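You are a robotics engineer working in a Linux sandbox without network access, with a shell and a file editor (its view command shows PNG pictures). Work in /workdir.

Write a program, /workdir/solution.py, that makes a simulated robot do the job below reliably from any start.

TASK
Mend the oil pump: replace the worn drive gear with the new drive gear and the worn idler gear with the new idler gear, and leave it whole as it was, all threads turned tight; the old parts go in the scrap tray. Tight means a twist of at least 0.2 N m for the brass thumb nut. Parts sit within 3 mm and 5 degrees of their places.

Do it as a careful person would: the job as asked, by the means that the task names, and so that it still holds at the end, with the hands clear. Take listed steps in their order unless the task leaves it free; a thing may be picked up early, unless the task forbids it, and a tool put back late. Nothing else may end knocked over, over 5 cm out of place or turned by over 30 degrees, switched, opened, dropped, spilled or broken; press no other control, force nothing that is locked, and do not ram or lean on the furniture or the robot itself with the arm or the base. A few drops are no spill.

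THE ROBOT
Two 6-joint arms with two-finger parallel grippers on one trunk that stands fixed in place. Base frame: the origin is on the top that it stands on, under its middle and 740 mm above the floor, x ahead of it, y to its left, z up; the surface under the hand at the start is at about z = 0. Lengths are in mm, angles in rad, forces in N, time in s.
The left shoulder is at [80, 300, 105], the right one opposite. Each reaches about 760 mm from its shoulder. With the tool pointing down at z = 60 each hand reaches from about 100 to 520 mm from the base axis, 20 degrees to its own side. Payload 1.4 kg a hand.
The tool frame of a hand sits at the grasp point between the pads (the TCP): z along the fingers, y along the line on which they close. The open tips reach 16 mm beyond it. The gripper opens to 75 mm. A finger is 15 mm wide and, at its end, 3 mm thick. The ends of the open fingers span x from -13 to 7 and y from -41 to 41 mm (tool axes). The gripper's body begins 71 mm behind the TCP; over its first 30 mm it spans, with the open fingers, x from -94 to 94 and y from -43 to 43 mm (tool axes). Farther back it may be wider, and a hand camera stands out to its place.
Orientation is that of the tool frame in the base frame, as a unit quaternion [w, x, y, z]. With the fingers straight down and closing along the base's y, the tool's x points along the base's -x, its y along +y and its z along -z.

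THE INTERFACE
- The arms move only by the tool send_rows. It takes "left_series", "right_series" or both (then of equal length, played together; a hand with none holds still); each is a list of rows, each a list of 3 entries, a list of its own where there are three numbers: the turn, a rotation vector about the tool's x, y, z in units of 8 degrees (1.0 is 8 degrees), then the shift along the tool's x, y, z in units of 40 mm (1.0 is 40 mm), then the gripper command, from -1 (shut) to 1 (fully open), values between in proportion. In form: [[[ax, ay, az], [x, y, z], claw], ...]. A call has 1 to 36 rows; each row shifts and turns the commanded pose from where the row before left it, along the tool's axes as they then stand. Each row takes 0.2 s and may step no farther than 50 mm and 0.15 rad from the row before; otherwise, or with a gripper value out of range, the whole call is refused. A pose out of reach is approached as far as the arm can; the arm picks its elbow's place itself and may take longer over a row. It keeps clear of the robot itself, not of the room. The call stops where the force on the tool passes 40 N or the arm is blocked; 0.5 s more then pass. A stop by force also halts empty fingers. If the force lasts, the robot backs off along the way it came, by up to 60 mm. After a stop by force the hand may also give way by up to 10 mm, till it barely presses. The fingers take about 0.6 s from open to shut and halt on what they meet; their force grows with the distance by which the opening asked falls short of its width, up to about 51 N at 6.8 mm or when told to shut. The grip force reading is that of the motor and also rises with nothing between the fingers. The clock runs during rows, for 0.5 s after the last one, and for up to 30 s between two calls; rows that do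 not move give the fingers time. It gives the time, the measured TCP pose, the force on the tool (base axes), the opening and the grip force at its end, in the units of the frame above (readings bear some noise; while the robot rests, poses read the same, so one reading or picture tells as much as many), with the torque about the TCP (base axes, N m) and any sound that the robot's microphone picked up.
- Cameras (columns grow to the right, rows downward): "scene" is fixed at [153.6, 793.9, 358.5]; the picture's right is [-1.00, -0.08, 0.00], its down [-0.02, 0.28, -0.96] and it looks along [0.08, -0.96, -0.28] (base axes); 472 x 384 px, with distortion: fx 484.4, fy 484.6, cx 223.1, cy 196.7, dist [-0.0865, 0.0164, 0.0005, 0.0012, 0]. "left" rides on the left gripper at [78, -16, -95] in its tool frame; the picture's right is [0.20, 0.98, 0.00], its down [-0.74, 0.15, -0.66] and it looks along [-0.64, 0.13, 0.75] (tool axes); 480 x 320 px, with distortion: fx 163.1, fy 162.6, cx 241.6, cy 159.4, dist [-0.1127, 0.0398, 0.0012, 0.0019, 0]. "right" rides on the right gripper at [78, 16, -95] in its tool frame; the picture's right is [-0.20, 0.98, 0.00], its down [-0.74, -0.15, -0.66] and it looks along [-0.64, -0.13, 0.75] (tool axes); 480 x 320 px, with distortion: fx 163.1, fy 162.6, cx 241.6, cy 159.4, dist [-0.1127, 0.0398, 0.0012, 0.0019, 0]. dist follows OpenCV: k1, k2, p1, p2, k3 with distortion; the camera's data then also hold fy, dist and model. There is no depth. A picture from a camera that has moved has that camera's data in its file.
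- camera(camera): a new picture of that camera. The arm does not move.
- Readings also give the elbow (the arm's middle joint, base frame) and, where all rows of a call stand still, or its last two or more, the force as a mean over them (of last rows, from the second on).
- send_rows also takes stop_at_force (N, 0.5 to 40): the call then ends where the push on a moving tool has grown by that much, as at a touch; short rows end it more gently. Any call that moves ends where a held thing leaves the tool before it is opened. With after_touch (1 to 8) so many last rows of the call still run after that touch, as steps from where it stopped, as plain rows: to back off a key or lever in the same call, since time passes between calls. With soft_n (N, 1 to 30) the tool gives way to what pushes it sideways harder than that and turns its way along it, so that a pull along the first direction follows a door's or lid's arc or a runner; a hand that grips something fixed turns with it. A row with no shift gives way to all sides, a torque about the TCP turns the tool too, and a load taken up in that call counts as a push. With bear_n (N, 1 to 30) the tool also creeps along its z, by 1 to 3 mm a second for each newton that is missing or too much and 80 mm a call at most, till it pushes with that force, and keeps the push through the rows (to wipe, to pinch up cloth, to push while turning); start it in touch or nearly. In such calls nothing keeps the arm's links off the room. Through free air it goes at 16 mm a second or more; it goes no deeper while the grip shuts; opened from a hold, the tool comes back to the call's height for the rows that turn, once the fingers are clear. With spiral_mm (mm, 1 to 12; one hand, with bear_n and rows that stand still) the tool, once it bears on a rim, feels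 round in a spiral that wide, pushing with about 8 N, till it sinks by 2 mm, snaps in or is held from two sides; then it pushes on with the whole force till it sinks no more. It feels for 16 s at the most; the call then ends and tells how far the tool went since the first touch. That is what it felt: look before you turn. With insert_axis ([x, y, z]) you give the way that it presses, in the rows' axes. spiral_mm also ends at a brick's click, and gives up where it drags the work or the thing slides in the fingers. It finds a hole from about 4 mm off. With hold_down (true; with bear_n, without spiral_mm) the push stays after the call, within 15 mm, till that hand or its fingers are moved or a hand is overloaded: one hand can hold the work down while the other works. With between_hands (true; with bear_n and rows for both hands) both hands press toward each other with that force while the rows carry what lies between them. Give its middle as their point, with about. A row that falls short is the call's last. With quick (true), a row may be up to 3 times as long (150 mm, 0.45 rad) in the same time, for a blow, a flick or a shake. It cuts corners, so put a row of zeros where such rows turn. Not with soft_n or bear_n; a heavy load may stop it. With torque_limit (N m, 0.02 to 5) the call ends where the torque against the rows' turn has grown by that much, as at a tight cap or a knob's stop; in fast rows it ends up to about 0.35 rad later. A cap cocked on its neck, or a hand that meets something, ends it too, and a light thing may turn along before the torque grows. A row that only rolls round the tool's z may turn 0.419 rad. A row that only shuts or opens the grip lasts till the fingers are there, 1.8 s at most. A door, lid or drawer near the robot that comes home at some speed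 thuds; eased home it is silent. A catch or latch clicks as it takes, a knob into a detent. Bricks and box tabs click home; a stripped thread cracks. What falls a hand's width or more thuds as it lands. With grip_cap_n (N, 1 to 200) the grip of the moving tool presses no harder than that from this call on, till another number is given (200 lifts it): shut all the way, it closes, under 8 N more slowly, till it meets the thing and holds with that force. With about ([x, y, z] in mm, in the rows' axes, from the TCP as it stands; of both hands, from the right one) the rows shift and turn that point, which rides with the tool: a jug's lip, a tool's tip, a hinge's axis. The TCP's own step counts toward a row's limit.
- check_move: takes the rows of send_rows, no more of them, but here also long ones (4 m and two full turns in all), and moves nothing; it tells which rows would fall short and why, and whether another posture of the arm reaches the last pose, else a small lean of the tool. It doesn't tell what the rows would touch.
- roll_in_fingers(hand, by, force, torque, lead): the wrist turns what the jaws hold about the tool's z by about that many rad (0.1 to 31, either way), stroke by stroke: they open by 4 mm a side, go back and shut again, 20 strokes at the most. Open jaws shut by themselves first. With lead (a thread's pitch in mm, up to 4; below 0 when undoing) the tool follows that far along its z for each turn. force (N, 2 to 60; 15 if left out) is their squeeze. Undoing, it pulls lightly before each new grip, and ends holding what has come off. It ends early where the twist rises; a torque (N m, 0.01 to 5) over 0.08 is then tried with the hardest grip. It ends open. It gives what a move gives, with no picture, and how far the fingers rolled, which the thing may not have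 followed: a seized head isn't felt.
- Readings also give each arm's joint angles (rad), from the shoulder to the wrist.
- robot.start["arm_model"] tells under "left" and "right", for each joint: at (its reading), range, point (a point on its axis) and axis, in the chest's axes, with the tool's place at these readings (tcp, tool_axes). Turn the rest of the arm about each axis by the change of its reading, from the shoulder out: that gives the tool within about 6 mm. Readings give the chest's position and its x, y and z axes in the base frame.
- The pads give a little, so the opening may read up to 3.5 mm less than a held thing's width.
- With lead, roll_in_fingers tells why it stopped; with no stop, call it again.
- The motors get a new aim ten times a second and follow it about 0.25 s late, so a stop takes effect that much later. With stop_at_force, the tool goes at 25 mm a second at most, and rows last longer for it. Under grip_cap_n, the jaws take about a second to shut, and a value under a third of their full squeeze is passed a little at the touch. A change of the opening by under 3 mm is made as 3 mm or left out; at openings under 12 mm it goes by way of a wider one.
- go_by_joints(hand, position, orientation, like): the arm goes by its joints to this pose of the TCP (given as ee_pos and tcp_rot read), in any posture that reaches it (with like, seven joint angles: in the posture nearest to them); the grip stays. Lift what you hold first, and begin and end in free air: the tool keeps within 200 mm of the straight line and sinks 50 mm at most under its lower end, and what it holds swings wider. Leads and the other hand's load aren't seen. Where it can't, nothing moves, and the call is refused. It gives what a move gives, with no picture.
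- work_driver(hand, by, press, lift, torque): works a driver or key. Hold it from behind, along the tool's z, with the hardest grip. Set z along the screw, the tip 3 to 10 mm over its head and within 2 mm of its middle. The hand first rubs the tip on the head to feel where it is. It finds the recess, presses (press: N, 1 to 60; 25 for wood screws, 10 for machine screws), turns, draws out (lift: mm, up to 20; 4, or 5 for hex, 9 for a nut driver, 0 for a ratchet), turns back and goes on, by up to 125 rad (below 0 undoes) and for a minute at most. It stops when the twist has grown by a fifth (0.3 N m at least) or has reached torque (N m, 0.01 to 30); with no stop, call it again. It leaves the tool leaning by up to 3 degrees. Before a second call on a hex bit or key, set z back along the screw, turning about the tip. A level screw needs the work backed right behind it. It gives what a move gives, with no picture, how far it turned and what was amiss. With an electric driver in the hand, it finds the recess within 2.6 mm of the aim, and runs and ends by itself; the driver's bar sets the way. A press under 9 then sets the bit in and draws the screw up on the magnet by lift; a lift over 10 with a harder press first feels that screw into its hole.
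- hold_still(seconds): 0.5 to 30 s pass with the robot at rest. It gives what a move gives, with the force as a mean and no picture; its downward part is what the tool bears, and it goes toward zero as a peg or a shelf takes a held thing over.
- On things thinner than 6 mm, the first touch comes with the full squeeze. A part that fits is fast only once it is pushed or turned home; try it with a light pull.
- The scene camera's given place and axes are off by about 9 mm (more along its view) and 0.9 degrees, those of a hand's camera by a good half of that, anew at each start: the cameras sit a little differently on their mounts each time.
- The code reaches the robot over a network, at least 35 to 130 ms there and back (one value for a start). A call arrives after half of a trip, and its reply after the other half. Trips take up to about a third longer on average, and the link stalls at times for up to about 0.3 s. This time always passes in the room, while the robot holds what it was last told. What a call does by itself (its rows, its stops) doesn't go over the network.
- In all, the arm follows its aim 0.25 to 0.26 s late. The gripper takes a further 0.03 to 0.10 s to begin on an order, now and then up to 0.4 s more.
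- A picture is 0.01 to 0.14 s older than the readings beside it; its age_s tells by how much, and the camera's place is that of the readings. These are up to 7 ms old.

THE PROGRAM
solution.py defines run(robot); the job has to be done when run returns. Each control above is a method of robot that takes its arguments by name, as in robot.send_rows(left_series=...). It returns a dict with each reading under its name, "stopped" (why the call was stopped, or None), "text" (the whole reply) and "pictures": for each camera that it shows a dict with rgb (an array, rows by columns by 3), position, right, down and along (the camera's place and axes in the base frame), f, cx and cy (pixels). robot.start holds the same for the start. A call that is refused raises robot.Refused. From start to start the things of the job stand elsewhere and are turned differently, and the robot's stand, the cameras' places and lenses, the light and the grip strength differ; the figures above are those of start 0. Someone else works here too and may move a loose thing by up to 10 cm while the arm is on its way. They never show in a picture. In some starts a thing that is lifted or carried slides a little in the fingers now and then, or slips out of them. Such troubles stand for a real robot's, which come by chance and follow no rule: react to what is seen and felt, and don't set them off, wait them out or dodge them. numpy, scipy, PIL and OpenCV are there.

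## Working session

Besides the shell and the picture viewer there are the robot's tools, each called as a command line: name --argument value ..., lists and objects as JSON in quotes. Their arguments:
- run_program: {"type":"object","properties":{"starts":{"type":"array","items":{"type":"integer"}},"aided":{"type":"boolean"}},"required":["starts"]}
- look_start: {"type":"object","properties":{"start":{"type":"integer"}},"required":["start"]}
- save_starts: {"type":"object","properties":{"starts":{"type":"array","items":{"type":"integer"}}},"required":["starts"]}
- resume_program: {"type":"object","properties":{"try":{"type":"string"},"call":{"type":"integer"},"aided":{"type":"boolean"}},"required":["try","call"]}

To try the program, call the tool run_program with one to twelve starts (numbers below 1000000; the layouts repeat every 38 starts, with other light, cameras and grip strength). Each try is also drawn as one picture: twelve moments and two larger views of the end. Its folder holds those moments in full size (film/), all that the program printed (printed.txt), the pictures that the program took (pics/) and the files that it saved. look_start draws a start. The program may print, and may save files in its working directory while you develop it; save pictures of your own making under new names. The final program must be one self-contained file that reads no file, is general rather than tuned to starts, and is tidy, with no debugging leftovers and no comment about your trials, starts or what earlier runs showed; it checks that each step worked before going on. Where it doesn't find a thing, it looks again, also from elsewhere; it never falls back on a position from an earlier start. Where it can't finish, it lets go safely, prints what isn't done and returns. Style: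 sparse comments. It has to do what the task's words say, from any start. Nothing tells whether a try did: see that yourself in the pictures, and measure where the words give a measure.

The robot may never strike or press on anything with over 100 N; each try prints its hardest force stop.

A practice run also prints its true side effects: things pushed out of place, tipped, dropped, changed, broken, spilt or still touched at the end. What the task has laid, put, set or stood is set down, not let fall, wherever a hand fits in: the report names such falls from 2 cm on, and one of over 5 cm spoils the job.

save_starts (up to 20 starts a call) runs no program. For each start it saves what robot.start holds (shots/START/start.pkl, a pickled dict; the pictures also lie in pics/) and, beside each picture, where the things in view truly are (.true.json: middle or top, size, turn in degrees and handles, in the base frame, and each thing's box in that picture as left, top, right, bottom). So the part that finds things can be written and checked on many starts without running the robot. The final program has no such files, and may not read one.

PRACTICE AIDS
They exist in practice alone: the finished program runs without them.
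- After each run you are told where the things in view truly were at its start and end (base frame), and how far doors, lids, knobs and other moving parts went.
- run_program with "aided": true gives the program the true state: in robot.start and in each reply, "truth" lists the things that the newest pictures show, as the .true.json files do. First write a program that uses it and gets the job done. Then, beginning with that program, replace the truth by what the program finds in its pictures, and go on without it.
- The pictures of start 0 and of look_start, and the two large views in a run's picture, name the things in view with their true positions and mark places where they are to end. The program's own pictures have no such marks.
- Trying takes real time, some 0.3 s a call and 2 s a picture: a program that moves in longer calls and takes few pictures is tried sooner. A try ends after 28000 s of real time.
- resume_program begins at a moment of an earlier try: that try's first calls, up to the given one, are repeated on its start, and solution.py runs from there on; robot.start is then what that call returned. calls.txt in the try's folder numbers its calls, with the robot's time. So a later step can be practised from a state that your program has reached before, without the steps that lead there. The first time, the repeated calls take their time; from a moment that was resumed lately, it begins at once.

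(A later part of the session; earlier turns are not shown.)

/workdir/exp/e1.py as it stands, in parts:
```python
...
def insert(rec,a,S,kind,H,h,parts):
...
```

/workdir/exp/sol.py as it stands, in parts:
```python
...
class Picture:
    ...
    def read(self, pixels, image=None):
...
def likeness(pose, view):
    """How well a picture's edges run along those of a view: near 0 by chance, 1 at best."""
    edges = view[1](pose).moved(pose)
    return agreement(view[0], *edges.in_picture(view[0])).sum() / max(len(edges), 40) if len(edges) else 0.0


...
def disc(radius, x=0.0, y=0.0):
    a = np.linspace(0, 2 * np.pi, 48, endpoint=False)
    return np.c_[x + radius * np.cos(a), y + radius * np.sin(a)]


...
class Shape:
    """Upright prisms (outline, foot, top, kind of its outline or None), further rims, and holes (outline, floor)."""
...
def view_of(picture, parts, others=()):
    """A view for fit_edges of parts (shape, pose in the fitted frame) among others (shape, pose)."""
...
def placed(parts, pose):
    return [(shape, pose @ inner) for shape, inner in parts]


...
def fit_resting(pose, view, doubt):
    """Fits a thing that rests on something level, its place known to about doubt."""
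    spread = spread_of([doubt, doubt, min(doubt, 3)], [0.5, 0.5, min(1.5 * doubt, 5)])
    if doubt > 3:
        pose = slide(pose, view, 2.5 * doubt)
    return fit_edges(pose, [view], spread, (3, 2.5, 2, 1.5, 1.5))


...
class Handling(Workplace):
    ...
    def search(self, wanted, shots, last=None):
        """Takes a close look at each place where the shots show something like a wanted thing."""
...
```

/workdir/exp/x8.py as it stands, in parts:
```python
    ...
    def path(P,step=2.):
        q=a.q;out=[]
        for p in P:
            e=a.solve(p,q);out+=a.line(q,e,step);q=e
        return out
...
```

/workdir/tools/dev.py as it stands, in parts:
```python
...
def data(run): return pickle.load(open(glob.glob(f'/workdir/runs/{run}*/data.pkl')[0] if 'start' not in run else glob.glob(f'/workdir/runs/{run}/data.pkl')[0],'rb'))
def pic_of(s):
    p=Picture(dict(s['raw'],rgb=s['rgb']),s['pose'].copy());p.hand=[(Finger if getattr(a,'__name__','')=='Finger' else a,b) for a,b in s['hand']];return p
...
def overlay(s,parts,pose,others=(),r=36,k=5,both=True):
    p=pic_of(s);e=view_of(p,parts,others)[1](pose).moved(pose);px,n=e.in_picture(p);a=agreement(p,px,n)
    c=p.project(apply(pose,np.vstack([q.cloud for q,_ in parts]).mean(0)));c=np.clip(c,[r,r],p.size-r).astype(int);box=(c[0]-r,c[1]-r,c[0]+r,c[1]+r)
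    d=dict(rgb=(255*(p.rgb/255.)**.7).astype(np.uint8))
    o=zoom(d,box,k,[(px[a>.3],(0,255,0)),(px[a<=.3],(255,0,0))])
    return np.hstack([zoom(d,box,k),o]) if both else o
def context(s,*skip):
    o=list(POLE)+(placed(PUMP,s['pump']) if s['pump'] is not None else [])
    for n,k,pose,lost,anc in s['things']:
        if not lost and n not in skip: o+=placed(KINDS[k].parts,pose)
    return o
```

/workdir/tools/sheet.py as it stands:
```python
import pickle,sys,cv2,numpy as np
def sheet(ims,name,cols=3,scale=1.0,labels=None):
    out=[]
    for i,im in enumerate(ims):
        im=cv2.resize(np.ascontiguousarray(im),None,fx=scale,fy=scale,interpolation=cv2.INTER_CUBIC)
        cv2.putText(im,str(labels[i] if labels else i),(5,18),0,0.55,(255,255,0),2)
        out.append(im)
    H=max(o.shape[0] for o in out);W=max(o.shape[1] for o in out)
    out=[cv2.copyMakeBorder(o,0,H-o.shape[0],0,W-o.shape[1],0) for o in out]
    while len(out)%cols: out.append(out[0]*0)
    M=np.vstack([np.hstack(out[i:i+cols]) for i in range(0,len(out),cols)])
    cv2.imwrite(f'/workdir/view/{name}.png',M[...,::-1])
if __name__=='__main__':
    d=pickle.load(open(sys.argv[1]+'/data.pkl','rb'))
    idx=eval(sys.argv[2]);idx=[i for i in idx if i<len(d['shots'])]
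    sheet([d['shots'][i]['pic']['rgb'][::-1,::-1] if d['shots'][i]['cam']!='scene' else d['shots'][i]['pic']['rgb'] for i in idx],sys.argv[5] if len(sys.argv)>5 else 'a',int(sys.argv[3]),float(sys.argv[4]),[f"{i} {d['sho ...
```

run_program --starts '[4,12,3,8]' --aided true

```text
start 4: the program ran to its end; ended at 888 s after 408 calls; force stops 0; side effects: none; picture: runs/032_start4/film.png
truly, at the start (base frame, mm): new drive gear middle [445.0, -9.0, 34.0], turned -60.0 degrees; new idler gear middle [435.0, 191.0, 25.0], turned -113.0 degrees; pump cover middle [320.0, -150.0, 79.0], turned -90.0 degrees; brass thumb nut middle [320.0, -88.0, 95.0], turned -90.0 degrees; brass thumb nut middle [320.0, -212.0, 95.0], turned -90.0 degrees; worn drive gear middle [320.0, -134.0, 69.0], turned -90.0 degrees; scrap tray top [236.0, -354.0, 4.0], turned -88.0 degrees; scrap tray middle [236.0, -354.0, 15.0], turned -88.0 degrees; leaflet middle [616.0, -80.0, 133.0], turned -84.0 degrees; exhaust valve box middle [60.0, -550.0, 14.0], turned -96.0 degrees
truly, at the end (base frame, mm): new drive gear middle [445.0, -9.0, 34.0], turned -60.0 degrees; new idler gear middle [435.0, 191.0, 25.0], turned -113.0 degrees; pump cover middle [103.0, -102.0, 9.0], turned -128.0 degrees; brass thumb nut middle [191.0, -142.0, 8.0], turned -59.0 degrees; worn drive gear middle [220.0, -328.0, 38.0], turned 127.0 degrees; scrap tray top [236.0, -354.0, 4.0], turned -88.0 degrees; scrap tray middle [236.0, -354.0, 15.0], turned -88.0 degrees; exhaust valve box middle [60.0, -550.0, 14.0], turned -96.0 degrees
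Trying to scrap the worn idler gear: the worn idler gear slipped out
Trying to scrap the worn idler gear: the worn idler gear is not where it was
Trying to scrap the worn idler gear: the worn idler gear is not where it was
Not done: scrap the worn idler gear; fit the new drive gear; fit the new idler gear; put the cover on; screw a thumb nut tight; screw a thumb nut tight
sim 888.4 calls 408 pics 118 cpu 133

start 12: the program ran to its end; ended at 222 s after 97 calls; force stops 0; side effects: pump nut is still touched; picture: runs/032_start12/film.png
truly, at the start (base frame, mm): new drive gear middle [125.0, 30.0, 19.0], turned 7.0 degrees; new idler gear middle [112.0, -80.0, 25.0], turned -165.0 degrees; pump cover middle [170.0, -100.0, 79.0], turned -90.0 degrees; brass thumb nut middle [170.0, -38.0, 95.0], turned -90.0 degrees; brass thumb nut middle [170.0, -162.0, 95.0], turned -90.0 degrees; worn drive gear middle [170.0, -84.0, 69.0], turned -90.0 degrees; scrap tray top [228.0, -403.0, 4.0], turned -69.0 degrees; scrap tray middle [228.0, -403.0, 15.0], turned -69.0 degrees; leaflet middle [411.0, -69.0, 133.0], turned -87.0 degrees
truly, at the end (base frame, mm): new drive gear middle [125.0, 30.0, 19.0], turned 7.0 degrees; new idler gear middle [112.0, -80.0, 25.0], turned -165.0 degrees; pump cover middle [170.0, -100.0, 79.0], turned -90.0 degrees; brass thumb nut middle [168.0, -40.0, 127.0], turned 43.0 degrees; brass thumb nut middle [170.0, -162.0, 95.0], turned -90.0 degrees; worn drive gear middle [170.0, -84.0, 69.0], turned -90.0 degrees; scrap tray top [228.0, -403.0, 4.0], turned -69.0 degrees; leaflet middle [411.0, -69.0, 133.0], turned -87.0 degrees; scrap tray middle [228.0, -403.0, 15.0], turned -69.0 degrees
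Trying to unscrew a thumb nut: no free way for the right hand
Trying to unscrew a thumb nut: no free way for the right hand
Trying to unscrew a thumb nut: no free way for the right hand
Trying to clear the hands: no free way for the right hand
Trying to clear the hands: no free way for the right hand
Trying to clear the hands: no free way for the right hand
Not done: unscrew a thumb nut; unscrew a thumb nut; take the cover off; scrap the worn drive gear; scrap the worn idler gear; fit the new drive gear; fit the new idler gear; put the cover on; screw a thumb nut tight; screw a thumb nut tight
sim 221.6 calls 97 pics 27 cpu 24

start 3: the program ran to its end; ended at 312 s after 125 calls; force stops 0; side effects: pump nut is still touched; picture: runs/032_start3/film.png
truly, at the start (base frame, mm): new drive gear middle [296.0, 327.0, 34.0], turned 125.0 degrees; new idler gear middle [44.0, 84.0, 25.0], turned 158.0 degrees; pump cover middle [220.0, -50.0, 79.0], turned -90.0 degrees; brass thumb nut middle [220.0, 12.0, 95.0], turned -90.0 degrees; brass thumb nut middle [220.0, -112.0, 95.0], turned -90.0 degrees; worn drive gear middle [220.0, -34.0, 69.0], turned -90.0 degrees; scrap tray top [356.0, -298.0, 4.0], turned -72.0 degrees; scrap tray middle [356.0, -298.0, 15.0], turned -72.0 degrees; leaflet middle [513.0, 37.0, 133.0], turned -90.0 degrees
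truly, at the end (base frame, mm): new drive gear middle [296.0, 327.0, 34.0], turned 125.0 degrees; new idler gear middle [44.0, 84.0, 25.0], turned 158.0 degrees; pump cover middle [220.0, -50.0, 79.0], turned -90.0 degrees; brass thumb nut middle [220.0, 12.0, 95.0], turned -90.0 degrees; brass thumb nut middle [220.0, -112.0, 126.0], turned 52.0 degrees; worn drive gear middle [220.0, -34.0, 69.0], turned -90.0 degrees; scrap tray top [356.0, -298.0, 4.0], turned -72.0 degrees; scrap tray middle [356.0, -298.0, 15.0], turned -72.0 degrees; leaflet middle [513.0, 37.0, 133.0], turned -90.0 degrees; exhaust valve box middle [-40.0, -450.0, 14.0], turned -96.0 degrees
Trying to unscrew a thumb nut: no free way for the right hand
Trying to unscrew a thumb nut: no free way for the right hand
Trying to unscrew a thumb nut: no free way for the right hand
Trying to clear the hands: no free way for the right hand
Trying to clear the hands: no free way for the right hand
Trying to clear the hands: no free way for the right hand
Not done: unscrew a thumb nut; unscrew a thumb nut; take the cover off; scrap the worn drive gear; scrap the worn idler gear; fit the new drive gear; fit the new idler gear; put the cover on; screw a thumb nut tight; screw a thumb nut tight
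sim 312.2 calls 125 pics 35 cpu 62

start 8: the program ran to its end; ended at 830 s after 376 calls; force stops 0; side effects: none; picture: runs/032_start8/film.png
truly, at the start (base frame, mm): new drive gear middle [318.0, 149.0, 39.0], turned 36.0 degrees; new idler gear middle [305.0, -190.0, 33.0], turned -163.0 degrees; pump cover middle [270.0, -100.0, 79.0], turned -90.0 degrees; brass thumb nut middle [270.0, -38.0, 95.0], turned -90.0 degrees; brass thumb nut middle [270.0, -162.0, 95.0], turned -90.0 degrees; worn drive gear middle [270.0, -84.0, 69.0], turned -90.0 degrees; scrap tray top [227.0, -405.0, 4.0], turned -73.0 degrees; scrap tray middle [227.0, -405.0, 15.0], turned -73.0 degrees; leaflet middle [574.0, -116.0, 133.0], turned -78.0 degrees
truly, at the end (base frame, mm): new drive gear middle [270.0, -84.0, 69.0], turned -17.0 degrees; new idler gear middle [305.0, -190.0, 33.0], turned -163.0 degrees; pump cover middle [378.0, -300.0, 9.0], turned -103.0 degrees; brass thumb nut middle [138.0, -100.0, 8.0], turned -59.0 degrees; worn drive gear middle [204.0, -382.0, 38.0], turned -165.0 degrees; worn idler gear middle [254.0, -428.0, 29.0], turned -173.0 degrees; scrap tray top [227.0, -405.0, 4.0], turned -73.0 degrees; scrap tray middle [227.0, -405.0, 15.0], turned -73.0 degrees; exhaust valve box middle [10.0, -500.0, 14.0], turned -96.0 degrees
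Trying to fit the new idler gear: cannot reach the new idler gear
Trying to fit the new idler gear: cannot reach the new idler gear
Trying to fit the new idler gear: cannot reach the new idler gear
Not done: fit the new idler gear; put the cover on; screw a thumb nut tight; screw a thumb nut tight
sim 829.9 calls 376 pics 107 cpu 108
```

```bash
cd /workdir; cut -c1-220 runs/032_start4/log.txt | grep -v "  pump #" | awk '/STEP scrap the worn drive/{c=1} c' | head -70; grep recognise runs/032_start4/log.txt | head -20 | cut -c1-200
```

```text
[180 378] STEP scrap the worn drive gear
[180 378]  choose worn drive gear (np.float64(2.8), 'right', np.float64(1.57), 0.0) 0.7s
[189 390]  closed worn drive gear 11.2 [-1.5  0.4 -0.7]
[191 392]   held #46 0.08 0.08 0.17 0.10 [-2.7  0.  52.3] d [0. 0. 0. 0. 0. 0.] at [ 323.  -126.4   75.7   -0.    -0.1    0.7] w 11.2 T[321.0, -133.0] z75.0 y-90.0 t0
[193 400]   sight #47 scrap tray 0.96 [ 239.2 -350.6   -7.8    0.2    0.1  -86.7] d [-1.  -1.5 -0.8] T[236.0, -354.0] z0.0 y-88.0 t0
[193 400]  put right [ 219.6 -321.7   -3.8    0.    -0.  -142.5]
[195 402]   held #48 0.08 0.08 0.18 0.06 [-2.7  0.  52.3] d [0. 0. 0. 0. 0. 0.] at [ 220.1 -321.3   33.9   -0.3    0.  -142.4] w 11.2 T[217.0, -327.0] z35.0 y127.0 t1
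[197 406]  let go [ 222.6 -322.9    1.6   -0.6    0.2 -142.7] [ 1.3 -0.4 16.7]
[200 411] STEP scrap the worn idler gear
[200 411]  choose worn idler gear (np.float64(3.1), 'right', np.float64(1.18), 0.0) 0.9s
[209 424]  closed worn idler gear 10.9 [0.3 0.5 1.2]
[211 427]    STOP right [ 321.4 -159.1  123.3    0.2   -0.   -77.9] [-0.6  0.1 -0.7] [0.01, -0.05, 0.01] right joints allow a turn about the tool's z of: [2.793, -1.396] | stopped in row 8 (right hand): the held thing le
[211 427] PRINT Trying to scrap the worn idler gear: the worn idler gear slipped out
[228 455]   recognise #56 worn idler gear 0 [ 428. -232.] -0.28 [ 411.8 -210.8    7.4   -0.     0.     0.3] up [np.float64(0.06), np.float64(-0.0)] 0.5s
[228 455]   recognise #56 worn idler gear 90 [ 428. -232.] -0.25 [ 432.9 -221.2   33.2  -43.8   36.9  157.9] up [np.float64(-0.0), np.float64(-0.08)] 2.3s
[228 455]   recognise #56 worn idler gear 37 [ 428. -232.] -0.22 [ 398.8 -209.2    9.6   33.9   -6.2    7.6] up [np.float64(-0.01), np.float64(0.02)] 2.4s
[234 472]   recognise #58 worn idler gear 0 [ 140. -116.] -0.26 [ 123.2 -106.1   11.    -0.    -0.     7.7] up [np.float64(-0.0), np.float64(0.03)] 0.5s
[234 472]   recognise #58 worn idler gear 90 [ 140. -116.] 0.10 [ 142.5 -123.8   27.4  -34.9   45.4  145.6] up [np.float64(-0.08), np.float64(-0.03)] 2.4s
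[234 472]   recognise #58 worn idler gear 37 [ 140. -116.] -0.04 [ 123.2 -103.6   10.4  -25.   -23.7 -118.4] up [np.float64(-0.01), np.float64(-0.26)] 2.8s
[240 487]   recognise #60 worn idler gear 0 [156. -84.] -0.24 [ 167.6 -111.3   15.     0.    -0.    28.6] up [np.float64(0.03), np.float64(0.03)] 0.5s
[240 487]   recognise #60 worn idler gear 90 [156. -84.] 0.09 [134.7 -84.5   2.   20.1  53.7  87.5] up [np.float64(0.0), np.float64(-0.05)] 2.5s
[240 487]   recognise #60 worn idler gear 37 [156. -84.] -0.26 [ 181.8 -109.8   19.3  -33.9    6.2 -172.2] up [np.float64(0.01), np.float64(0.2)] 3.0s
[246 503]   recognise #62 worn idler gear 0 [ 496. -236.] 0.01 [ 520.6 -232.4    7.3    0.    -0.    -0. ] up [np.float64(0.32), np.float64(0.08)] 0.8s
[246 503]   recognise #62 worn idler gear 90 [ 496. -236.] 0.13 [ 518.5 -208.3   21.7    0.2  -57.3  -71.8] up [np.float64(0.16), np.float64(0.01)] 2.3s
[246 503]   recognise #62 worn idler gear 37 [ 496. -236.] -0.02 [ 515.7 -247.1   16.    17.    30.    78.4] up [np.float64(-0.06), np.float64(0.08)] 2.4s
[252 521]   recognise #64 worn idler gear 0 [ 100. -152.] -0.04 [ 102.3 -135.3   12.9   -0.1    0.    24. ] up [np.float64(0.02), np.float64(-0.04)] 0.6s
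[252 521]   recognise #64 worn idler gear 90 [ 100. -152.] 0.11 [ 104.7 -161.4   28.3  -10.6   56.3  118.6] up [np.float64(0.07), np.float64(0.23)] 2.4s
[252 521]   recognise #64 worn idler gear 37 [ 100. -152.] 0.01 [  98.2 -123.5   15.8    7.1  -33.7  -60. ] up [np.float64(0.03), np.float64(0.16)] 3.4s
[258 539]   recognise #66 worn idler gear 0 [ 392. -176.] 0.04 [ 378.3 -157.2    6.9   -0.    -0.    18.1] up [np.float64(0.2), np.float64(0.02)] 0.8s
[258 539]   recognise #66 worn idler gear 90 [ 392. -176.] 0.18 [ 400.2 -154.8   23.7  -56.7   -8.3 -153.7] up [0.0, np.float64(0.08)] 3.0s
[258 539]   recognise #66 worn idler gear 37 [ 392. -176.] 0.06 [ 378.6 -142.1   11.    -0.7  -34.5  -73.1] up [np.float64(0.06), np.float64(0.26)] 3.3s
[292 618]   recognise #80 worn idler gear 0 [ 388. -100.] 0.06 [361.1 -99.5 -14.2   0.   -0.   -1.8] up [np.float64(-0.01), np.float64(-0.07)] 0.5s
[292 618]   recognise #80 worn idler gear 90 [ 388. -100.] 0.02 [363.4 -83.1  -2.    0.7 -57.3 -71.3] up [0.0, 0.0] 2.5s
[292 618]   recognise #80 worn idler gear 37 [ 388. -100.] 0.05 [ 364.9  -91.3  -15.6  -17.   -30.  -101.6] up [0.0, 0.0] 2.8s
[298 635]   recognise #82 worn idler gear 0 [ 384. -176.] 0.05 [ 368.6 -155.     7.8    0.    -0.    30.9] up [np.float64(-0.09), np.float64(0.07)] 0.7s
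[298 635]   recognise #82 worn idler gear 90 [ 384. -176.] 0.16 [ 390.5 -174.3   30.5  -27.3   50.4  136.4] up [np.float64(-0.05), np.float64(-0.04)] 2.5s
[298 635]   recognise #82 worn idler gear 37 [ 384. -176.] 0.12 [ 351.1 -154.9    7.8   33.7   -7.3    5.7] up [np.float64(-0.03), np.float64(-0.04)] 3.0s
[304 650]   recognise #84 worn idler gear 0 [472. -16.] 0.33 [462.5  -1.7 -19.   -0.    0.   19. ] up [np.float64(0.09), np.float64(0.14)] 0.4s
[304 650]   recognise #84 worn idler gear 90 [472. -16.] 0.17 [444.6  -1.1   3.5  57.3   1.1  19.1] up [np.float64(0.07), 0.0] 2.0s
[304 650]   recognise #84 worn idler gear 37 [472. -16.] 0.20 [ 481.3   -4.6   -8.5  -34.     6.  -172. ] up [np.float64(0.01), np.float64(0.34)] 2.1s
[304 650]  choose worn idler gear (np.float64(4.6), 'right', np.float64(5.89), 0.4) 0.7s
[307 659]   sight #85 worn idler gear -0.01 [462.5  -1.7 -19.   -0.    0.   19. ] d [0. 0. 0.] T[320.0, -166.0] z35.0 y-77.0 t0
[307 659] PRINT Trying to scrap the worn idler gear: the worn idler gear is not where it was
[325 690]   recognise #90 worn idler gear 0 [472.  16.] 0.22 [464.9  -1.4 -17.1  -0.    0.   16.3] up [np.float64(-0.0), np.float64(0.11)] 0.4s
[325 690]   recognise #90 worn idler gear 90 [472.  16.] 0.12 [473.6  26.6   8.9 -10.6 -56.3 -82.7] up [np.float64(0.07), np.float64(0.01)] 1.9s
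[325 690]   recognise #90 worn idler gear 37 [472.  16.] 0.27 [ 482.5   -0.6   -8.4  -34.5   -0.6 -161.1] up [np.float64(-0.01), np.float64(-0.06)] 2.1s
[331 705]   recognise #92 worn idler gear 0 [328.  88.] 0.04 [333.   81.    4.6   0.    0.   17.5] up [np.float64(0.09), np.float64(-0.04)] 0.6s
[331 705]   recognise #92 worn idler gear 90 [328.  88.] 0.18 [338.9 100.8  24.4  -1.  -57.3 -73. ] up [np.float64(0.09), np.float64(0.01)] 2.6s
[331 705]   recognise #92 worn idler gear 37 [328.  88.] 0.09 [317.5  78.5  10.   34.5  -0.5  17.2] up [np.float64(-0.04), np.float64(-0.08)] 2.5s
[337 723]   recognise #94 worn idler gear 0 [452. 232.] 0.05 [444.7 215.9 -15.1   0.   -0.    8.2] up [np.float64(-0.01), np.float64(0.18)] 0.6s
[337 723]   recognise #94 worn idler gear 90 [452. 232.] 0.14 [417.4 215.    0.9  57.3  -1.8  16.2] up [np.float64(-0.01), np.float64(-0.09)] 2.7s
[337 723]   recognise #94 worn idler gear 37 [452. 232.] 0.10 [422.1 211.3 -14.5  32.8  10.5  35.8] up [np.float64(0.0), np.float64(-0.09)] 2.5s
[343 738]   recognise #96 worn idler gear 0 [584. 172.] -0.06 [603.1 175.5  19.9   0.    0.    7.5] up [np.float64(0.06), np.float64(-0.08)] 0.4s
[343 738]   recognise #96 worn idler gear 90 [584. 172.] 0.11 [588.3 179.9  35.3   9.7 -56.5 -62.2] up [0.0, 0.0] 1.5s
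[343 738]   recognise #96 worn idler gear 37 [584. 172.] 0.01 [590.2 155.7  23.3  22.4  26.2  67.4] up [np.float64(0.01), np.float64(0.05)] 1.6s
[349 751]   recognise #98 worn idler gear 0 [368.  36.] 0.03 [358.5  48.6 -10.5  -0.    0.   15.7] up [np.float64(-0.0), np.float64(-0.12)] 0.5s
[349 751]   recognise #98 worn idler gear 90 [368.  36.] 0.14 [ 386.4   54.2    2.6  -57.3   -0.6 -161.3] up [np.float64(-0.19), np.float64(0.02)] 2.3s
[349 751]   recognise #98 worn idler gear 37 [368.  36.] 0.15 [361.7  59.7  -5.7  -7.5 -33.7 -84.6] up [np.float64(-0.02), np.float64(0.04)] 2.3s
[355 768]   recognise #100 worn idler gear 0 [356. 148.] -0.00 [332.8 144.4   1.4  -0.    0.   17.8] up [np.float64(0.11), np.float64(0.03)] 0.5s
[355 768]   recognise #100 worn idler gear 90 [356. 148.] 0.16 [357.7 130.   14.1 -10.7  56.3 118.8] up [np.float64(0.03), np.float64(0.03)] 2.3s
[355 768]   recognise #100 worn idler gear 37 [356. 148.] 0.21 [343.8 143.9   5.3  33.8   6.6  29.1] up [np.float64(-0.03), np.float64(0.06)] 2.8s
[388 844]   recognise #114 worn idler gear 0 [472. -16.] 0.31 [463.   -2.2 -18.4  -0.   -0.   16.9] up [np.float64(-0.02), np.float64(0.28)] 0.4s
[388 844]   recognise #114 worn idler gear 90 [472. -16.] 0.15 [444.4   5.    2.2  56.5  -9.3   8.7] up [np.float64(-0.01), 0.0] 1.6s
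[388 844]   recognise #114 worn idler gear 37 [472. -16.] 0.31 [448.5   0.1 -17.9  33.8  -6.6   7.1] up [np.float64(-0.12), np.float64(0.08)] 1.8s
[388 844]  choose worn idler gear None 0.9s
[388 844]  choose worn idler gear None 1.0s
[388 844]  choose worn idler gear (np.float64(6.4), 'left', 3.14, 0.6) 0.7s
[392 863]   sight #115 worn idler gear 0.36 [453.1  -3.2  -4.1  34.1  -5.1   9.5] d [ 4.6 -3.3 13.7] T[320.0, -166.0] z35.0 y-77.0 t0
[395 866]   sight #116 worn idler gear 0.22 [455.1  -4.1  -7.4  34.2  -4.4  10.7] d [ 2.  -0.9 -3.3] T[320.0, -166.0] z35.0 y-77.0 t0
[405 879]   sight #117 worn idler gear 0.17 [455.1  -4.1  -7.4  34.2  -4.4  10.7] d [0. 0. 0.] T[320.0, -166.0] z35.0 y-77.0 t0
[53 99]   recognise #20 new drive gear 0 [448. 196.] 0.43 [433.1 199.1  -1.3  -0.   -0.1  -4.3] up [np.float64(0.05), np.float64(0.21)] 0.7s
[53 99]   recognise #20 new idler gear 0 [448. 196.] 0.47 [433.1 199.   -1.2  -0.   -0.   -4.3] up [np.float64(0.05), np.float64(0.21)] 0.5s
[60 114]   recognise #22 new drive gear 0 [ 272. -600.] -0.01 [ 260.3 -588.4   -0.1    0.    -0.    27.1] up [np.float64(0.04), np.float64(0.02)] 1.2s
[60 114]   recognise #22 new drive gear 90 [ 272. -600.] -0.02 [ 254.3 -604.5   33.2   35.7  -44.8  -33.4] up [np.float64(-0.01), np.float64(0.02)] 6.4s
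[60 114]   recognise #22 new drive gear 37 [ 272. -600.] 0.01 [ 271.8 -609.9    1.4    0.1   34.5  107.8] up [np.float64(-0.01), np.float64(0.08)] 2.9s
[67 134]   recognise #24 new drive gear 0 [440.   4.] 0.51 [443.9   6.1   3.9  -0.1  -0.1  12.1] up [np.float64(0.17), np.float64(0.22)] 0.5s
[228 455]   recognise #56 worn idler gear 0 [ 428. -232.] -0.28 [ 411.8 -210.8    7.4   -0.     0.     0.3] up [np.float64(0.06), np.float64(-0.0)] 0.5s
[228 455]   recognise #56 worn idler gear 90 [ 428. -232.] -0.25 [ 432.9 -221.2   33.2  -43.8   36.9  157.9] up [np.float64(-0.0), np.float64(-0.08)] 2.3s
[228 455]   recognise #56 worn idler gear 37 [ 428. -232.] -0.22 [ 398.8 -209.2    9.6   33.9   -6.2    7.6] up [np.float64(-0.01), np.float64(0.02)] 2.4s
[234 472]   recognise #58 worn idler gear 0 [ 140. -116.] -0.26 [ 123.2 -106.1   11.    -0.    -0.     7.7] up [np.float64(-0.0), np.float64(0.03)] 0.5s
[234 472]   recognise #58 worn idler gear 90 [ 140. -116.] 0.10 [ 142.5 -123.8   27.4  -34.9   45.4  145.6] up [np.float64(-0.08), np.float64(-0.03)] 2.4s
[234 472]   recognise #58 worn idler gear 37 [ 140. -116.] -0.04 [ 123.2 -103.6   10.4  -25.   -23.7 -118.4] up [np.float64(-0.01), np.float64(-0.26)] 2.8s
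[240 487]   recognise #60 worn idler gear 0 [156. -84.] -0.24 [ 167.6 -111.3   15.     0.    -0.    28.6] up [np.float64(0.03), np.float64(0.03)] 0.5s
[240 487]   recognise #60 worn idler gear 90 [156. -84.] 0.09 [134.7 -84.5   2.   20.1  53.7  87.5] up [np.float64(0.0), np.float64(-0.05)] 2.5s
[240 487]   recognise #60 worn idler gear 37 [156. -84.] -0.26 [ 181.8 -109.8   19.3  -33.9    6.2 -172.2] up [np.float64(0.01), np.float64(0.2)] 3.0s
[246 503]   recognise #62 worn idler gear 0 [ 496. -236.] 0.01 [ 520.6 -232.4    7.3    0.    -0.    -0. ] up [np.float64(0.32), np.float64(0.08)] 0.8s
[246 503]   recognise #62 worn idler gear 90 [ 496. -236.] 0.13 [ 518.5 -208.3   21.7    0.2  -57.3  -71.8] up [np.float64(0.16), np.float64(0.01)] 2.3s
[246 503]   recognise #62 worn idler gear 37 [ 496. -236.] -0.02 [ 515.7 -247.1   16.    17.    30.    78.4] up [np.float64(-0.06), np.float64(0.08)] 2.4s
[252 521]   recognise #64 worn idler gear 0 [ 100. -152.] -0.04 [ 102.3 -135.3   12.9   -0.1    0.    24. ] up [np.float64(0.02), np.float64(-0.04)] 0.6s
[252 521]   recognise #64 worn idler gear 90 [ 100. -152.] 0.11 [ 104.7 -161.4   28.3  -10.6   56.3  118.6] up [np.float64(0.07), np.float64(0.23)] 2.4s
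```

View /workdir/runs/032_start4/film.png

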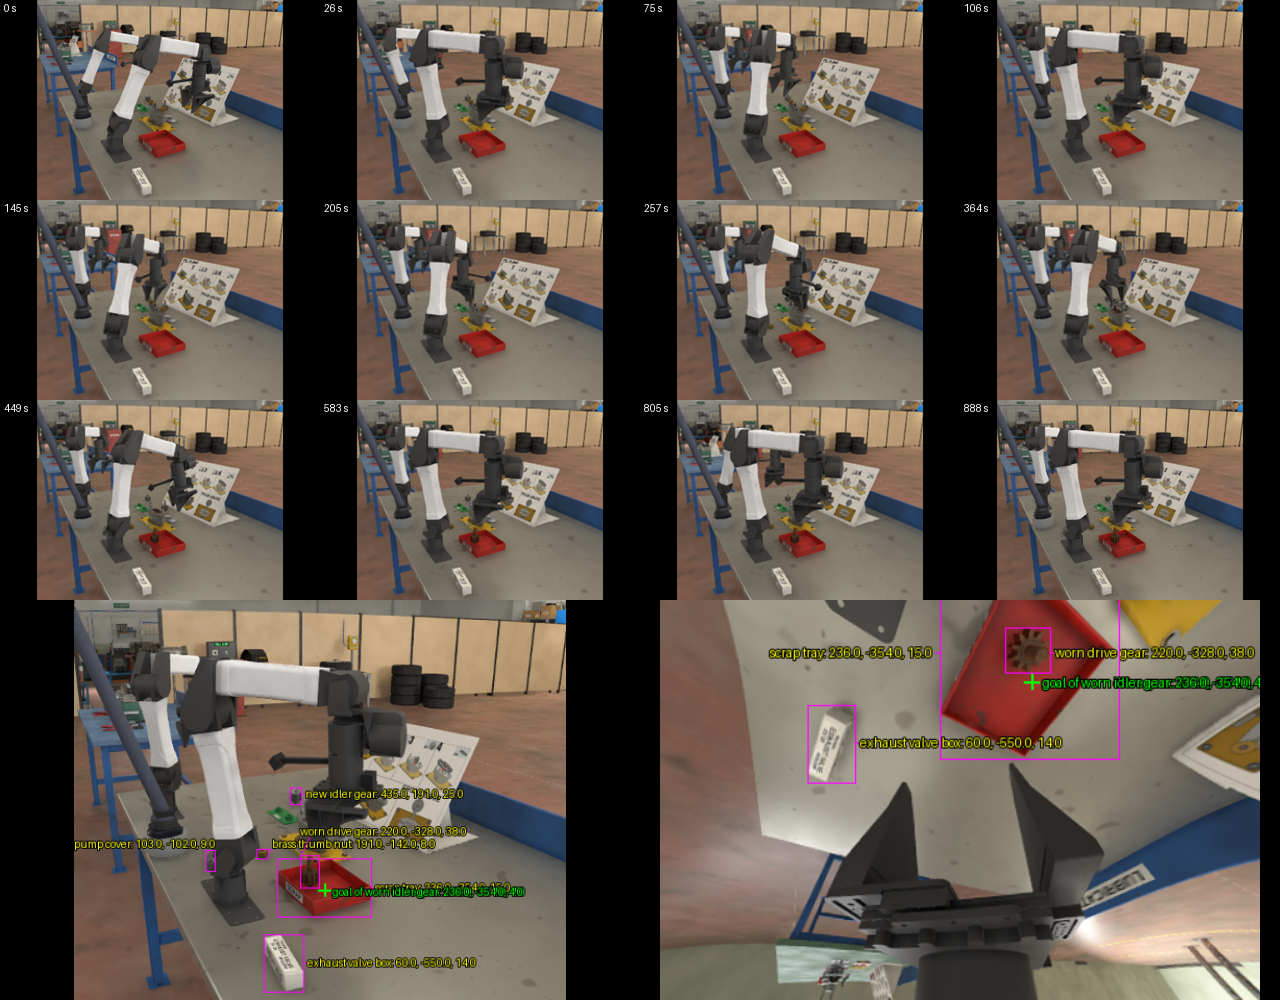

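```bash
cd /workdir && cat > tools/lg.py <<'E'
import sys,re,glob
run=sys.argv[1];pat=sys.argv[2] if len(sys.argv)>2 else '';n=int(sys.argv[3]) if len(sys.argv)>3 else 40;skip=sys.argv[4] if len(sys.argv)>4 else '  pump #|stroke|pull False'
L=open(glob.glob(f'/workdir/runs/{run}/log.txt')[0]).read().split('\n')
i=next((k for k,l in enumerate(L) if re.search(pat,l)),len(L))
out=[re.sub(r'np\.float64\(([^)]*)\)',r'\1',l) for l in L[i:] if not re.search(skip,l)]
for l in out[:n]: print(re.sub(r'\[ ','[',re.sub(' +',' ',l))[:210])
E
python3 tools/lg.py 032_start12 "" 30; echo; python3 tools/lg.py 032_start3 "STEP unscr" 16; echo;  python3 tools/lg.py 032_start8 "recogn" 8;python3 tools/lg.py 032_start8 "STEP fit the new idler" 12; python3 - <<'E'
import sys;sys.path.insert(0,'/workdir/tools')
from dev import *
d=data('032_start4')
for e in d['log'][208:212]: print(e[0],e[1],len(e[2].get('right_series',[])),e[3].get('right_ee_pos'),e[3].get('right_width'),e[3].get('right_grip_force'),e[3].get('stopped'))
E
```

```text
[0 0] STEP find the pump, the tray and the new gears
[53 99] recognise #20 new drive gear 0 [128. 36.] 0.05 [122.5 45.7 -2.7 -0. 0. 19. ] up [-0.06, -0.11] 0.9s
[53 99] recognise #20 new idler gear 0 [128. 36.] 0.10 [127.5 37. -0.7 0. -0. 17. ] up [0.02, 0.09] 0.6s
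[53 99] recognise #20 new drive gear 90 [128. 36.] 0.43 [120.2 65.3 20.5 9.6 -56.5 -62.4] up [0.18, 0.21] 2.7s
[53 99] recognise #20 new idler gear 90 [128. 36.] 0.36 [120.6 65.6 19.5 9. -56.6 -63. ] up [0.19, 0.2] 2.9s
[53 99] recognise #20 new drive gear 37 [128. 36.] 0.13 [126.6 54.5 1.7 -7. -33.8 -83.7] up [-0.15, -0.03] 5.3s
[53 99] recognise #20 new idler gear 37 [128. 36.] 0.13 [125.6 56.1 1.1 -5.9 -34. -81.9] up [-0.24, -0.13] 5.4s
[59 122] recognise #22 new idler gear 0 [104. -76.] 0.47 [111.1 -78. -5.2 -0. -0.1 16.4] up [0.19, 0.03] 1.0s
[59 122] STEP unscrew a thumb nut
[68 137] closed thumb nut 26.5 [0.6 -0. 0.2]
[95 220] pull True 123.1 [0.6 -0.5 -1.7]
[97 222] held #26 0.88 [-3.6 -0.1 21.7] d [-0.7 0. 0.1 -0. 0.4 -0. ] at [169.4 -38. 119.1 -0.5 0.1 1.5] w 26.6 T[168.0, -40.0] z118.0 y43.0 t2
[97 222] put right [-56. -124. 0. 0. 0. -19.2]
[97 222] PRINT Trying to unscrew a thumb nut: no free way for the right hand
[97 222] put right [-56. -124. 0. 0. 0. -19.2]
[97 222] PRINT Trying to unscrew a thumb nut: no free way for the right hand
[97 222] put right [-56. -124. 0. 0. 0. -19.2]
[97 222] PRINT Trying to unscrew a thumb nut: no free way for the right hand
[97 222] STEP clear the hands
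[97 222] put right [-56. -124. 0. 0. 0. -19.2]
[97 222] PRINT Trying to clear the hands: no free way for the right hand
[97 222] put right [-56. -124. 0. 0. 0. -19.2]
[97 222] PRINT Trying to clear the hands: no free way for the right hand
[97 222] put right [-56. -124. 0. 0. 0. -19.2]
[97 222] PRINT Trying to clear the hands: no free way for the right hand
[97 222] PRINT Not done: unscrew a thumb nut; unscrew a thumb nut; take the cover off; scrap the worn drive gear; scrap the worn idler gear; fit the new drive gear; fit the new idler gear; put the cover on; scr


[86 204] STEP unscrew a thumb nut
[96 226] closed thumb nut 26.6 [0. -0.9 1.1]
[123 310] pull True 122.4 [-0.9 -0.8 -1.9]
[125 312] held #34 0.84 [-3.2 0.1 21. ] d [-0.3 0.1 0.1 0. 0.1 0. ] at [220.6 -115.8 118.2 -0.3 -0. 178.5] w 26.9 T[220.0, -112.0] z117.0 y52.0 t1
[125 312] put right [-56. -124. 0. 0. 0. 176.6]
[125 312] PRINT Trying to unscrew a thumb nut: no free way for the right hand
[125 312] put right [-56. -124. 0. 0. 0. 176.6]
[125 312] PRINT Trying to unscrew a thumb nut: no free way for the right hand
[125 312] put right [-56. -124. 0. 0. 0. 176.6]
[125 312] PRINT Trying to unscrew a thumb nut: no free way for the right hand
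[125 312] STEP clear the hands
[125 312] put right [-56. -124. 0. 0. 0. 176.6]
[125 312] PRINT Trying to clear the hands: no free way for the right hand
[125 312] put right [-56. -124. 0. 0. 0. 176.6]
[125 312] PRINT Trying to clear the hands: no free way for the right hand
[125 312] put right [-56. -124. 0. 0. 0. 176.6]

[53 98] recognise #20 new drive gear 0 [328. 148.] 0.47 [319.8 147.4 -1.4 -0. -0.1 0.1] up [0.26, 0.28] 0.6s
[53 98] recognise #20 new idler gear 0 [328. 148.] 0.42 [320.2 147.7 -2.4 -0.1 -0. 35.1] up [0.27, 0.29] 0.5s
[60 114] recognise #22 new idler gear 0 [24. -484.] 0.05 [17.4 -494.9 8.1 0. 0. 21.6] up [-0.05, -0.01] 1.4s
[60 114] recognise #22 new idler gear 90 [24. -484.] 0.23 [36.3 -470.5 20.1 -56.7 8.5 -170.6] up [0.02, 0.01] 3.9s
[60 114] recognise #22 new idler gear 37 [24. -484.] 0.03 [16.9 -475.5 10.4 -0.4 -34.5 -72.6] up [-0.03, -0.18] 2.5s
[66 130] recognise #24 new idler gear 0 [-4. -552.] 0.01 [5.6 -529.5 -8.1 -0. -0. 18.4] up [0.17, 0.01] 0.5s
[66 130] recognise #24 new idler gear 90 [-4. -552.] 0.17 [29.6 -545.1 17. -55.1 15.7 -177.9] up [-0.06, 0.03] 2.8s
[66 130] recognise #24 new idler gear 37 [-4. -552.] 0.13 [11.5 -525.9 1. -11. -32.7 -90.5] up [0.03, -0.06] 3.7s
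[369 815] STEP fit the new idler gear
[369 815] choose new idler gear None 0.1s
[369 815] choose new idler gear None 0.1s
[369 815] choose new idler gear None 0.2s
[369 815] PRINT Trying to fit the new idler gear: cannot reach the new idler gear
[371 818] choose new idler gear None 0.1s
[371 818] choose new idler gear None 0.1s
[371 818] choose new idler gear None 0.2s
[371 818] PRINT Trying to fit the new idler gear: cannot reach the new idler gear
[373 821] choose new idler gear None 0.1s
[373 821] choose new idler gear None 0.1s
[373 821] choose new idler gear None 0.2s
209 send_rows 1 [324.3, -167.5, 91.5] 10.9 57.1 None
210 send_rows 11 [323.7, -167.3, 126.3] 0.0 43.8 stopped in row 8 (right hand): the held thing left the tool; the commanded pose is now the measured one
211 go_by_joints 0 [323.6, -167.5, 126.1] 0.0 43.0 None
212 send_rows 1 [323.9, -167.8, 126.1] 13.9 0.1 None
```

```bash
cd /workdir && python3 tools/lg.py 032_start8 "recogn" 60 'zzz' | grep -E "recognise" | awk '{ if ($0 ~ / 0\.[2-9][0-9] \[/) print }' | cut -c1-130; python3 - <<'E'
import sys;sys.path.insert(0,'/workdir/tools')
from dev import *
d=data('032_start8')
S=d['shots']
ims=[S[i]['rgb'] for i in (13,14,15,16,17,18)]
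cv2.imwrite('view/a.png',np.vstack([np.hstack(ims[:3]),np.hstack(ims[3:])])[...,::-1])
E
```

```text
[53 98] recognise #20 new drive gear 0 [328. 148.] 0.47 [319.8 147.4 -1.4 -0. -0.1 0.1] up [0.26, 0.28] 0.6s
[53 98] recognise #20 new idler gear 0 [328. 148.] 0.42 [320.2 147.7 -2.4 -0.1 -0. 35.1] up [0.27, 0.29] 0.5s
[60 114] recognise #22 new idler gear 90 [24. -484.] 0.23 [36.3 -470.5 20.1 -56.7 8.5 -170.6] up [0.02, 0.01] 3.9s
[118 266] recognise #44 new idler gear 90 [24. -480.] 0.26 [14.7 -482.6 17. 1.5 57.3 106.5] up [0.0, 0.01] 3.3s
[184 442] recognise #68 new idler gear 90 [0. -476.] 0.28 [13.1 -438.7 5.1 -5.1 -57.1 -77.1] up [-0.01, -0.03] 2.9s
```

View /workdir/view/a.png

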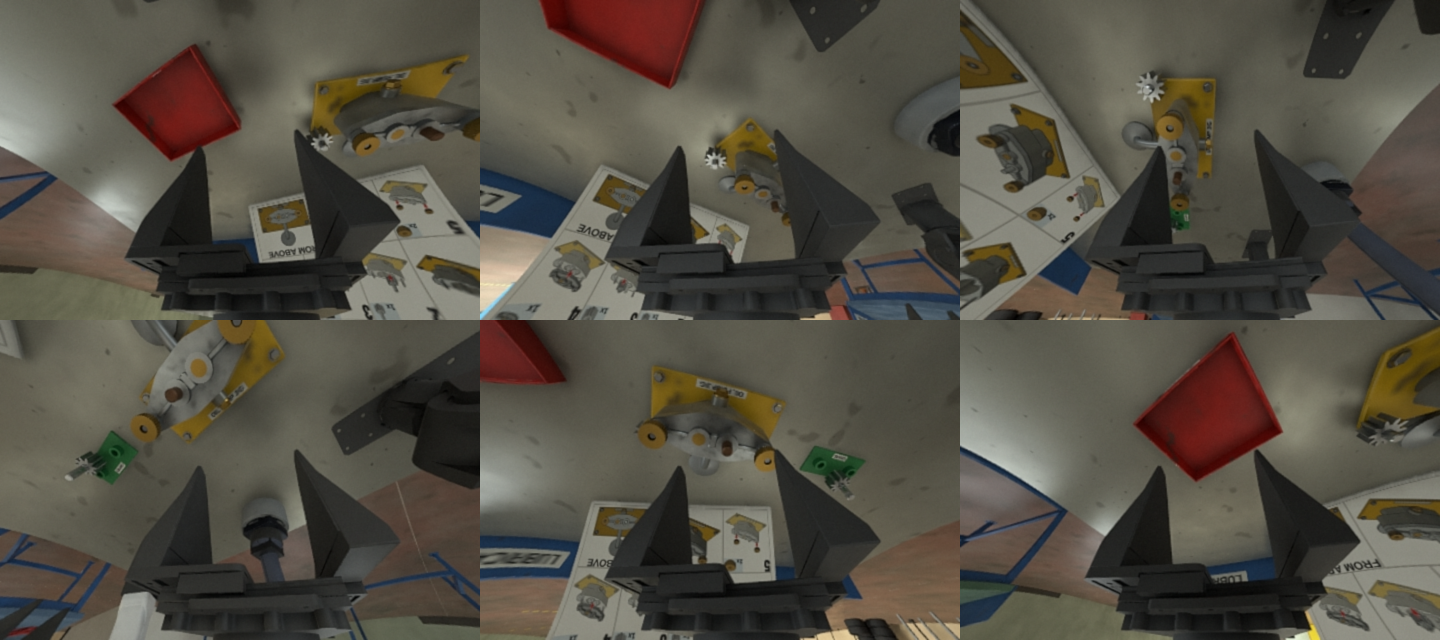

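```bash
cd /workdir && cat > /tmp/t.py <<'E'
import sys,re;sys.path.insert(0,'/workdir/tools')
from dev import *
ims=[]
TOPS={k:[(Shape([(disc(5.5),L-9,L-0.7,ANY)],spacing=0.5),np.eye(4))] for k,L in LENGTHS.items()}
for run in ('031_start0','031_start15','032_start8'):
    d=data(run);S=d['shots']
    for l in open(f'runs/{run}/log.txt'):
        m=re.search(r'sight #(\d+) (new (\w+) gear)',l)
        if not m: continue
        i=int(m[1]);s=S[i];name=m[2]
        pose=[t[2] for t in S[i+1]['things'] if t[0]==name][0]
        if [t[4] for t in S[i+1]['things'] if t[0]==name][0]=='Arm': pose=[t[2] for t in s['things'] if t[0]==name][0]
        p=pic_of(s);o=context(s,name);r=[]
        for k in LENGTHS:
            v=view_of(p,GEARS[k],o);f=fit_resting(pose,v,3).pose
            r+=[likeness(f,v),likeness(f,view_of(p,GEARS[k][1:],o+placed(GEARS[k][:1],f)))]
        print(run,i,m[3],np.round(r,2),round(norm(p.eye-pose[:3,3])))
        if len(ims)<12 and run!='031_start15' or run=='031_start15' and len(ims)<9: ims.append(overlay(s,GEARS[m[3]],pose,o,r=40,k=3))
cv2.imwrite('view/a.png',np.vstack([np.hstack(ims[i:i+3]) for i in range(0,len(ims)//3*3,3)])[...,::-1])
E
python3 /tmp/t.py
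```

```text
031_start0 53 drive [ 0.42  0.09  0.42 -0.07] 202
031_start0 54 drive [0.44 0.31 0.43 0.18] 182
031_start0 55 drive [0.48 0.4  0.43 0.11] 161
031_start0 61 idler [0.4  0.22 0.45 0.42] 206
031_start0 62 idler [0.4  0.09 0.45 0.25] 186
031_start0 63 idler [0.41 0.08 0.46 0.19] 163
031_start15 57 drive [0.35 0.35 0.32 0.15] 217
031_start15 58 drive [0.37 0.37 0.32 0.11] 200
031_start15 59 drive [0.45 0.47 0.4  0.18] 177
031_start15 65 idler [0.28 0.02 0.33 0.08] 206
031_start15 66 idler [0.28 0.16 0.3  0.25] 191
031_start15 67 idler [0.27 0.06 0.29 0.09] 170
032_start8 99 drive [0.57 0.69 0.53 0.45] 205
032_start8 100 drive [0.6  0.64 0.55 0.44] 190
032_start8 101 drive [0.57 0.62 0.52 0.38] 171
```

View /workdir/view/a.png

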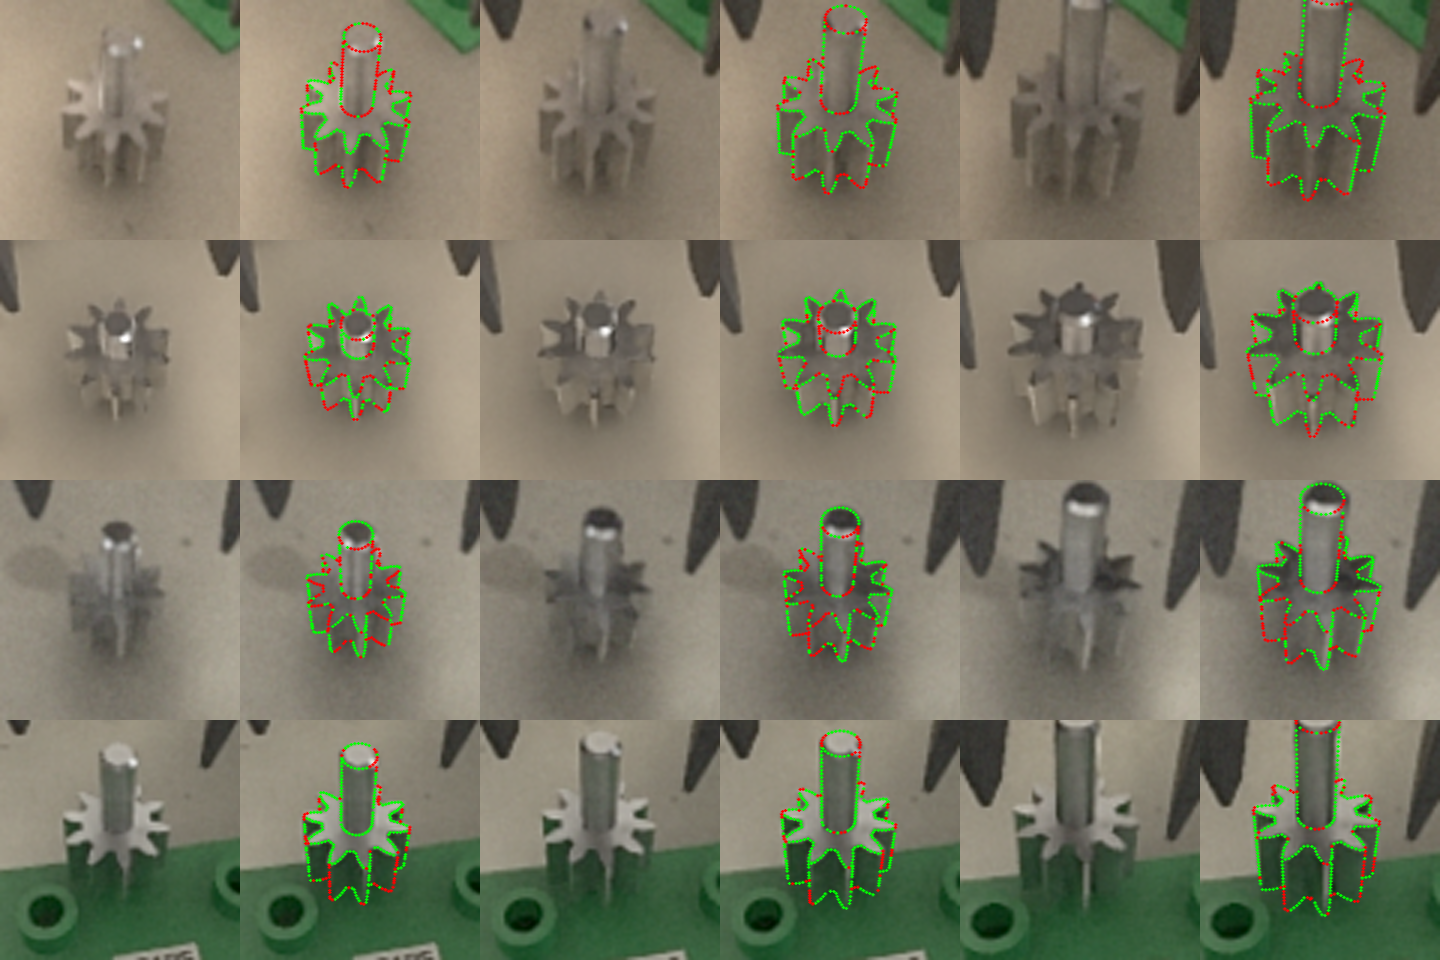

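```bash
cd /workdir && python3 tools/lg.py 032_start3 "recogn" 60 'zzz' | grep -E "recognise.* gear (0|90) " | cut -c1-100 | awk 'NR<=4 || / 0\.[2-9][0-9] \[/'; sed -n 1,200p tools/vt.py | head -5; ls runs | tail -22 | tr '\n' ' '
```

```text
[52 95] recognise #20 new drive gear 0 [56. -576.] 0.04 [49.7 -551.6 -16.3 -0. -0. 27.4] up [0.03, 0
[52 95] recognise #20 new idler gear 0 [56. -576.] -0.13 [60.8 -550.6 -8.9 -0. -0. -0.1] up [0.01, 0
[52 95] recognise #20 new drive gear 90 [56. -576.] -0.09 [60.1 -574.5 9.3 0.1 57.3 107.9] up [0.02,
[52 95] recognise #20 new idler gear 90 [56. -576.] -0.01 [55.6 -539.7 10.9 -0.2 -57.3 -72.2] up [0.
[60 126] recognise #22 new drive gear 0 [48. 88.] 0.28 [46.2 83.4 1.1 0. -0. 12.8] up [0.11, 0.15] 0
[60 126] recognise #22 new idler gear 0 [48. 88.] 0.29 [46.3 83.3 0.7 -0. -0. 12.7] up [0.12, 0.14] 
[86 204] recognise #30 new drive gear 0 [300. 328.] 0.41 [310.1 321. -5.1 -0. -0. 15.9] up [0.16, 0.
import sys;sys.path.insert(0,'/workdir/exp');sys.path.insert(0,'/workdir/tools')
from kin import *
from sheet import sheet
import pickle,cv2
def load(run): return pickle.load(open(f'/workdir/runs/{run}/data.pkl','rb'))
027_start0 028_start12 028_start2 028_start8 029_start41 029_start42 029_start52 029_start54 029_start55 029_start63 029_start65 029_start66 029_start71 029_start75 030_start12 030_start17 031_start0 031_start15 032_start12 032_start3 032_start4 032_start8 
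```

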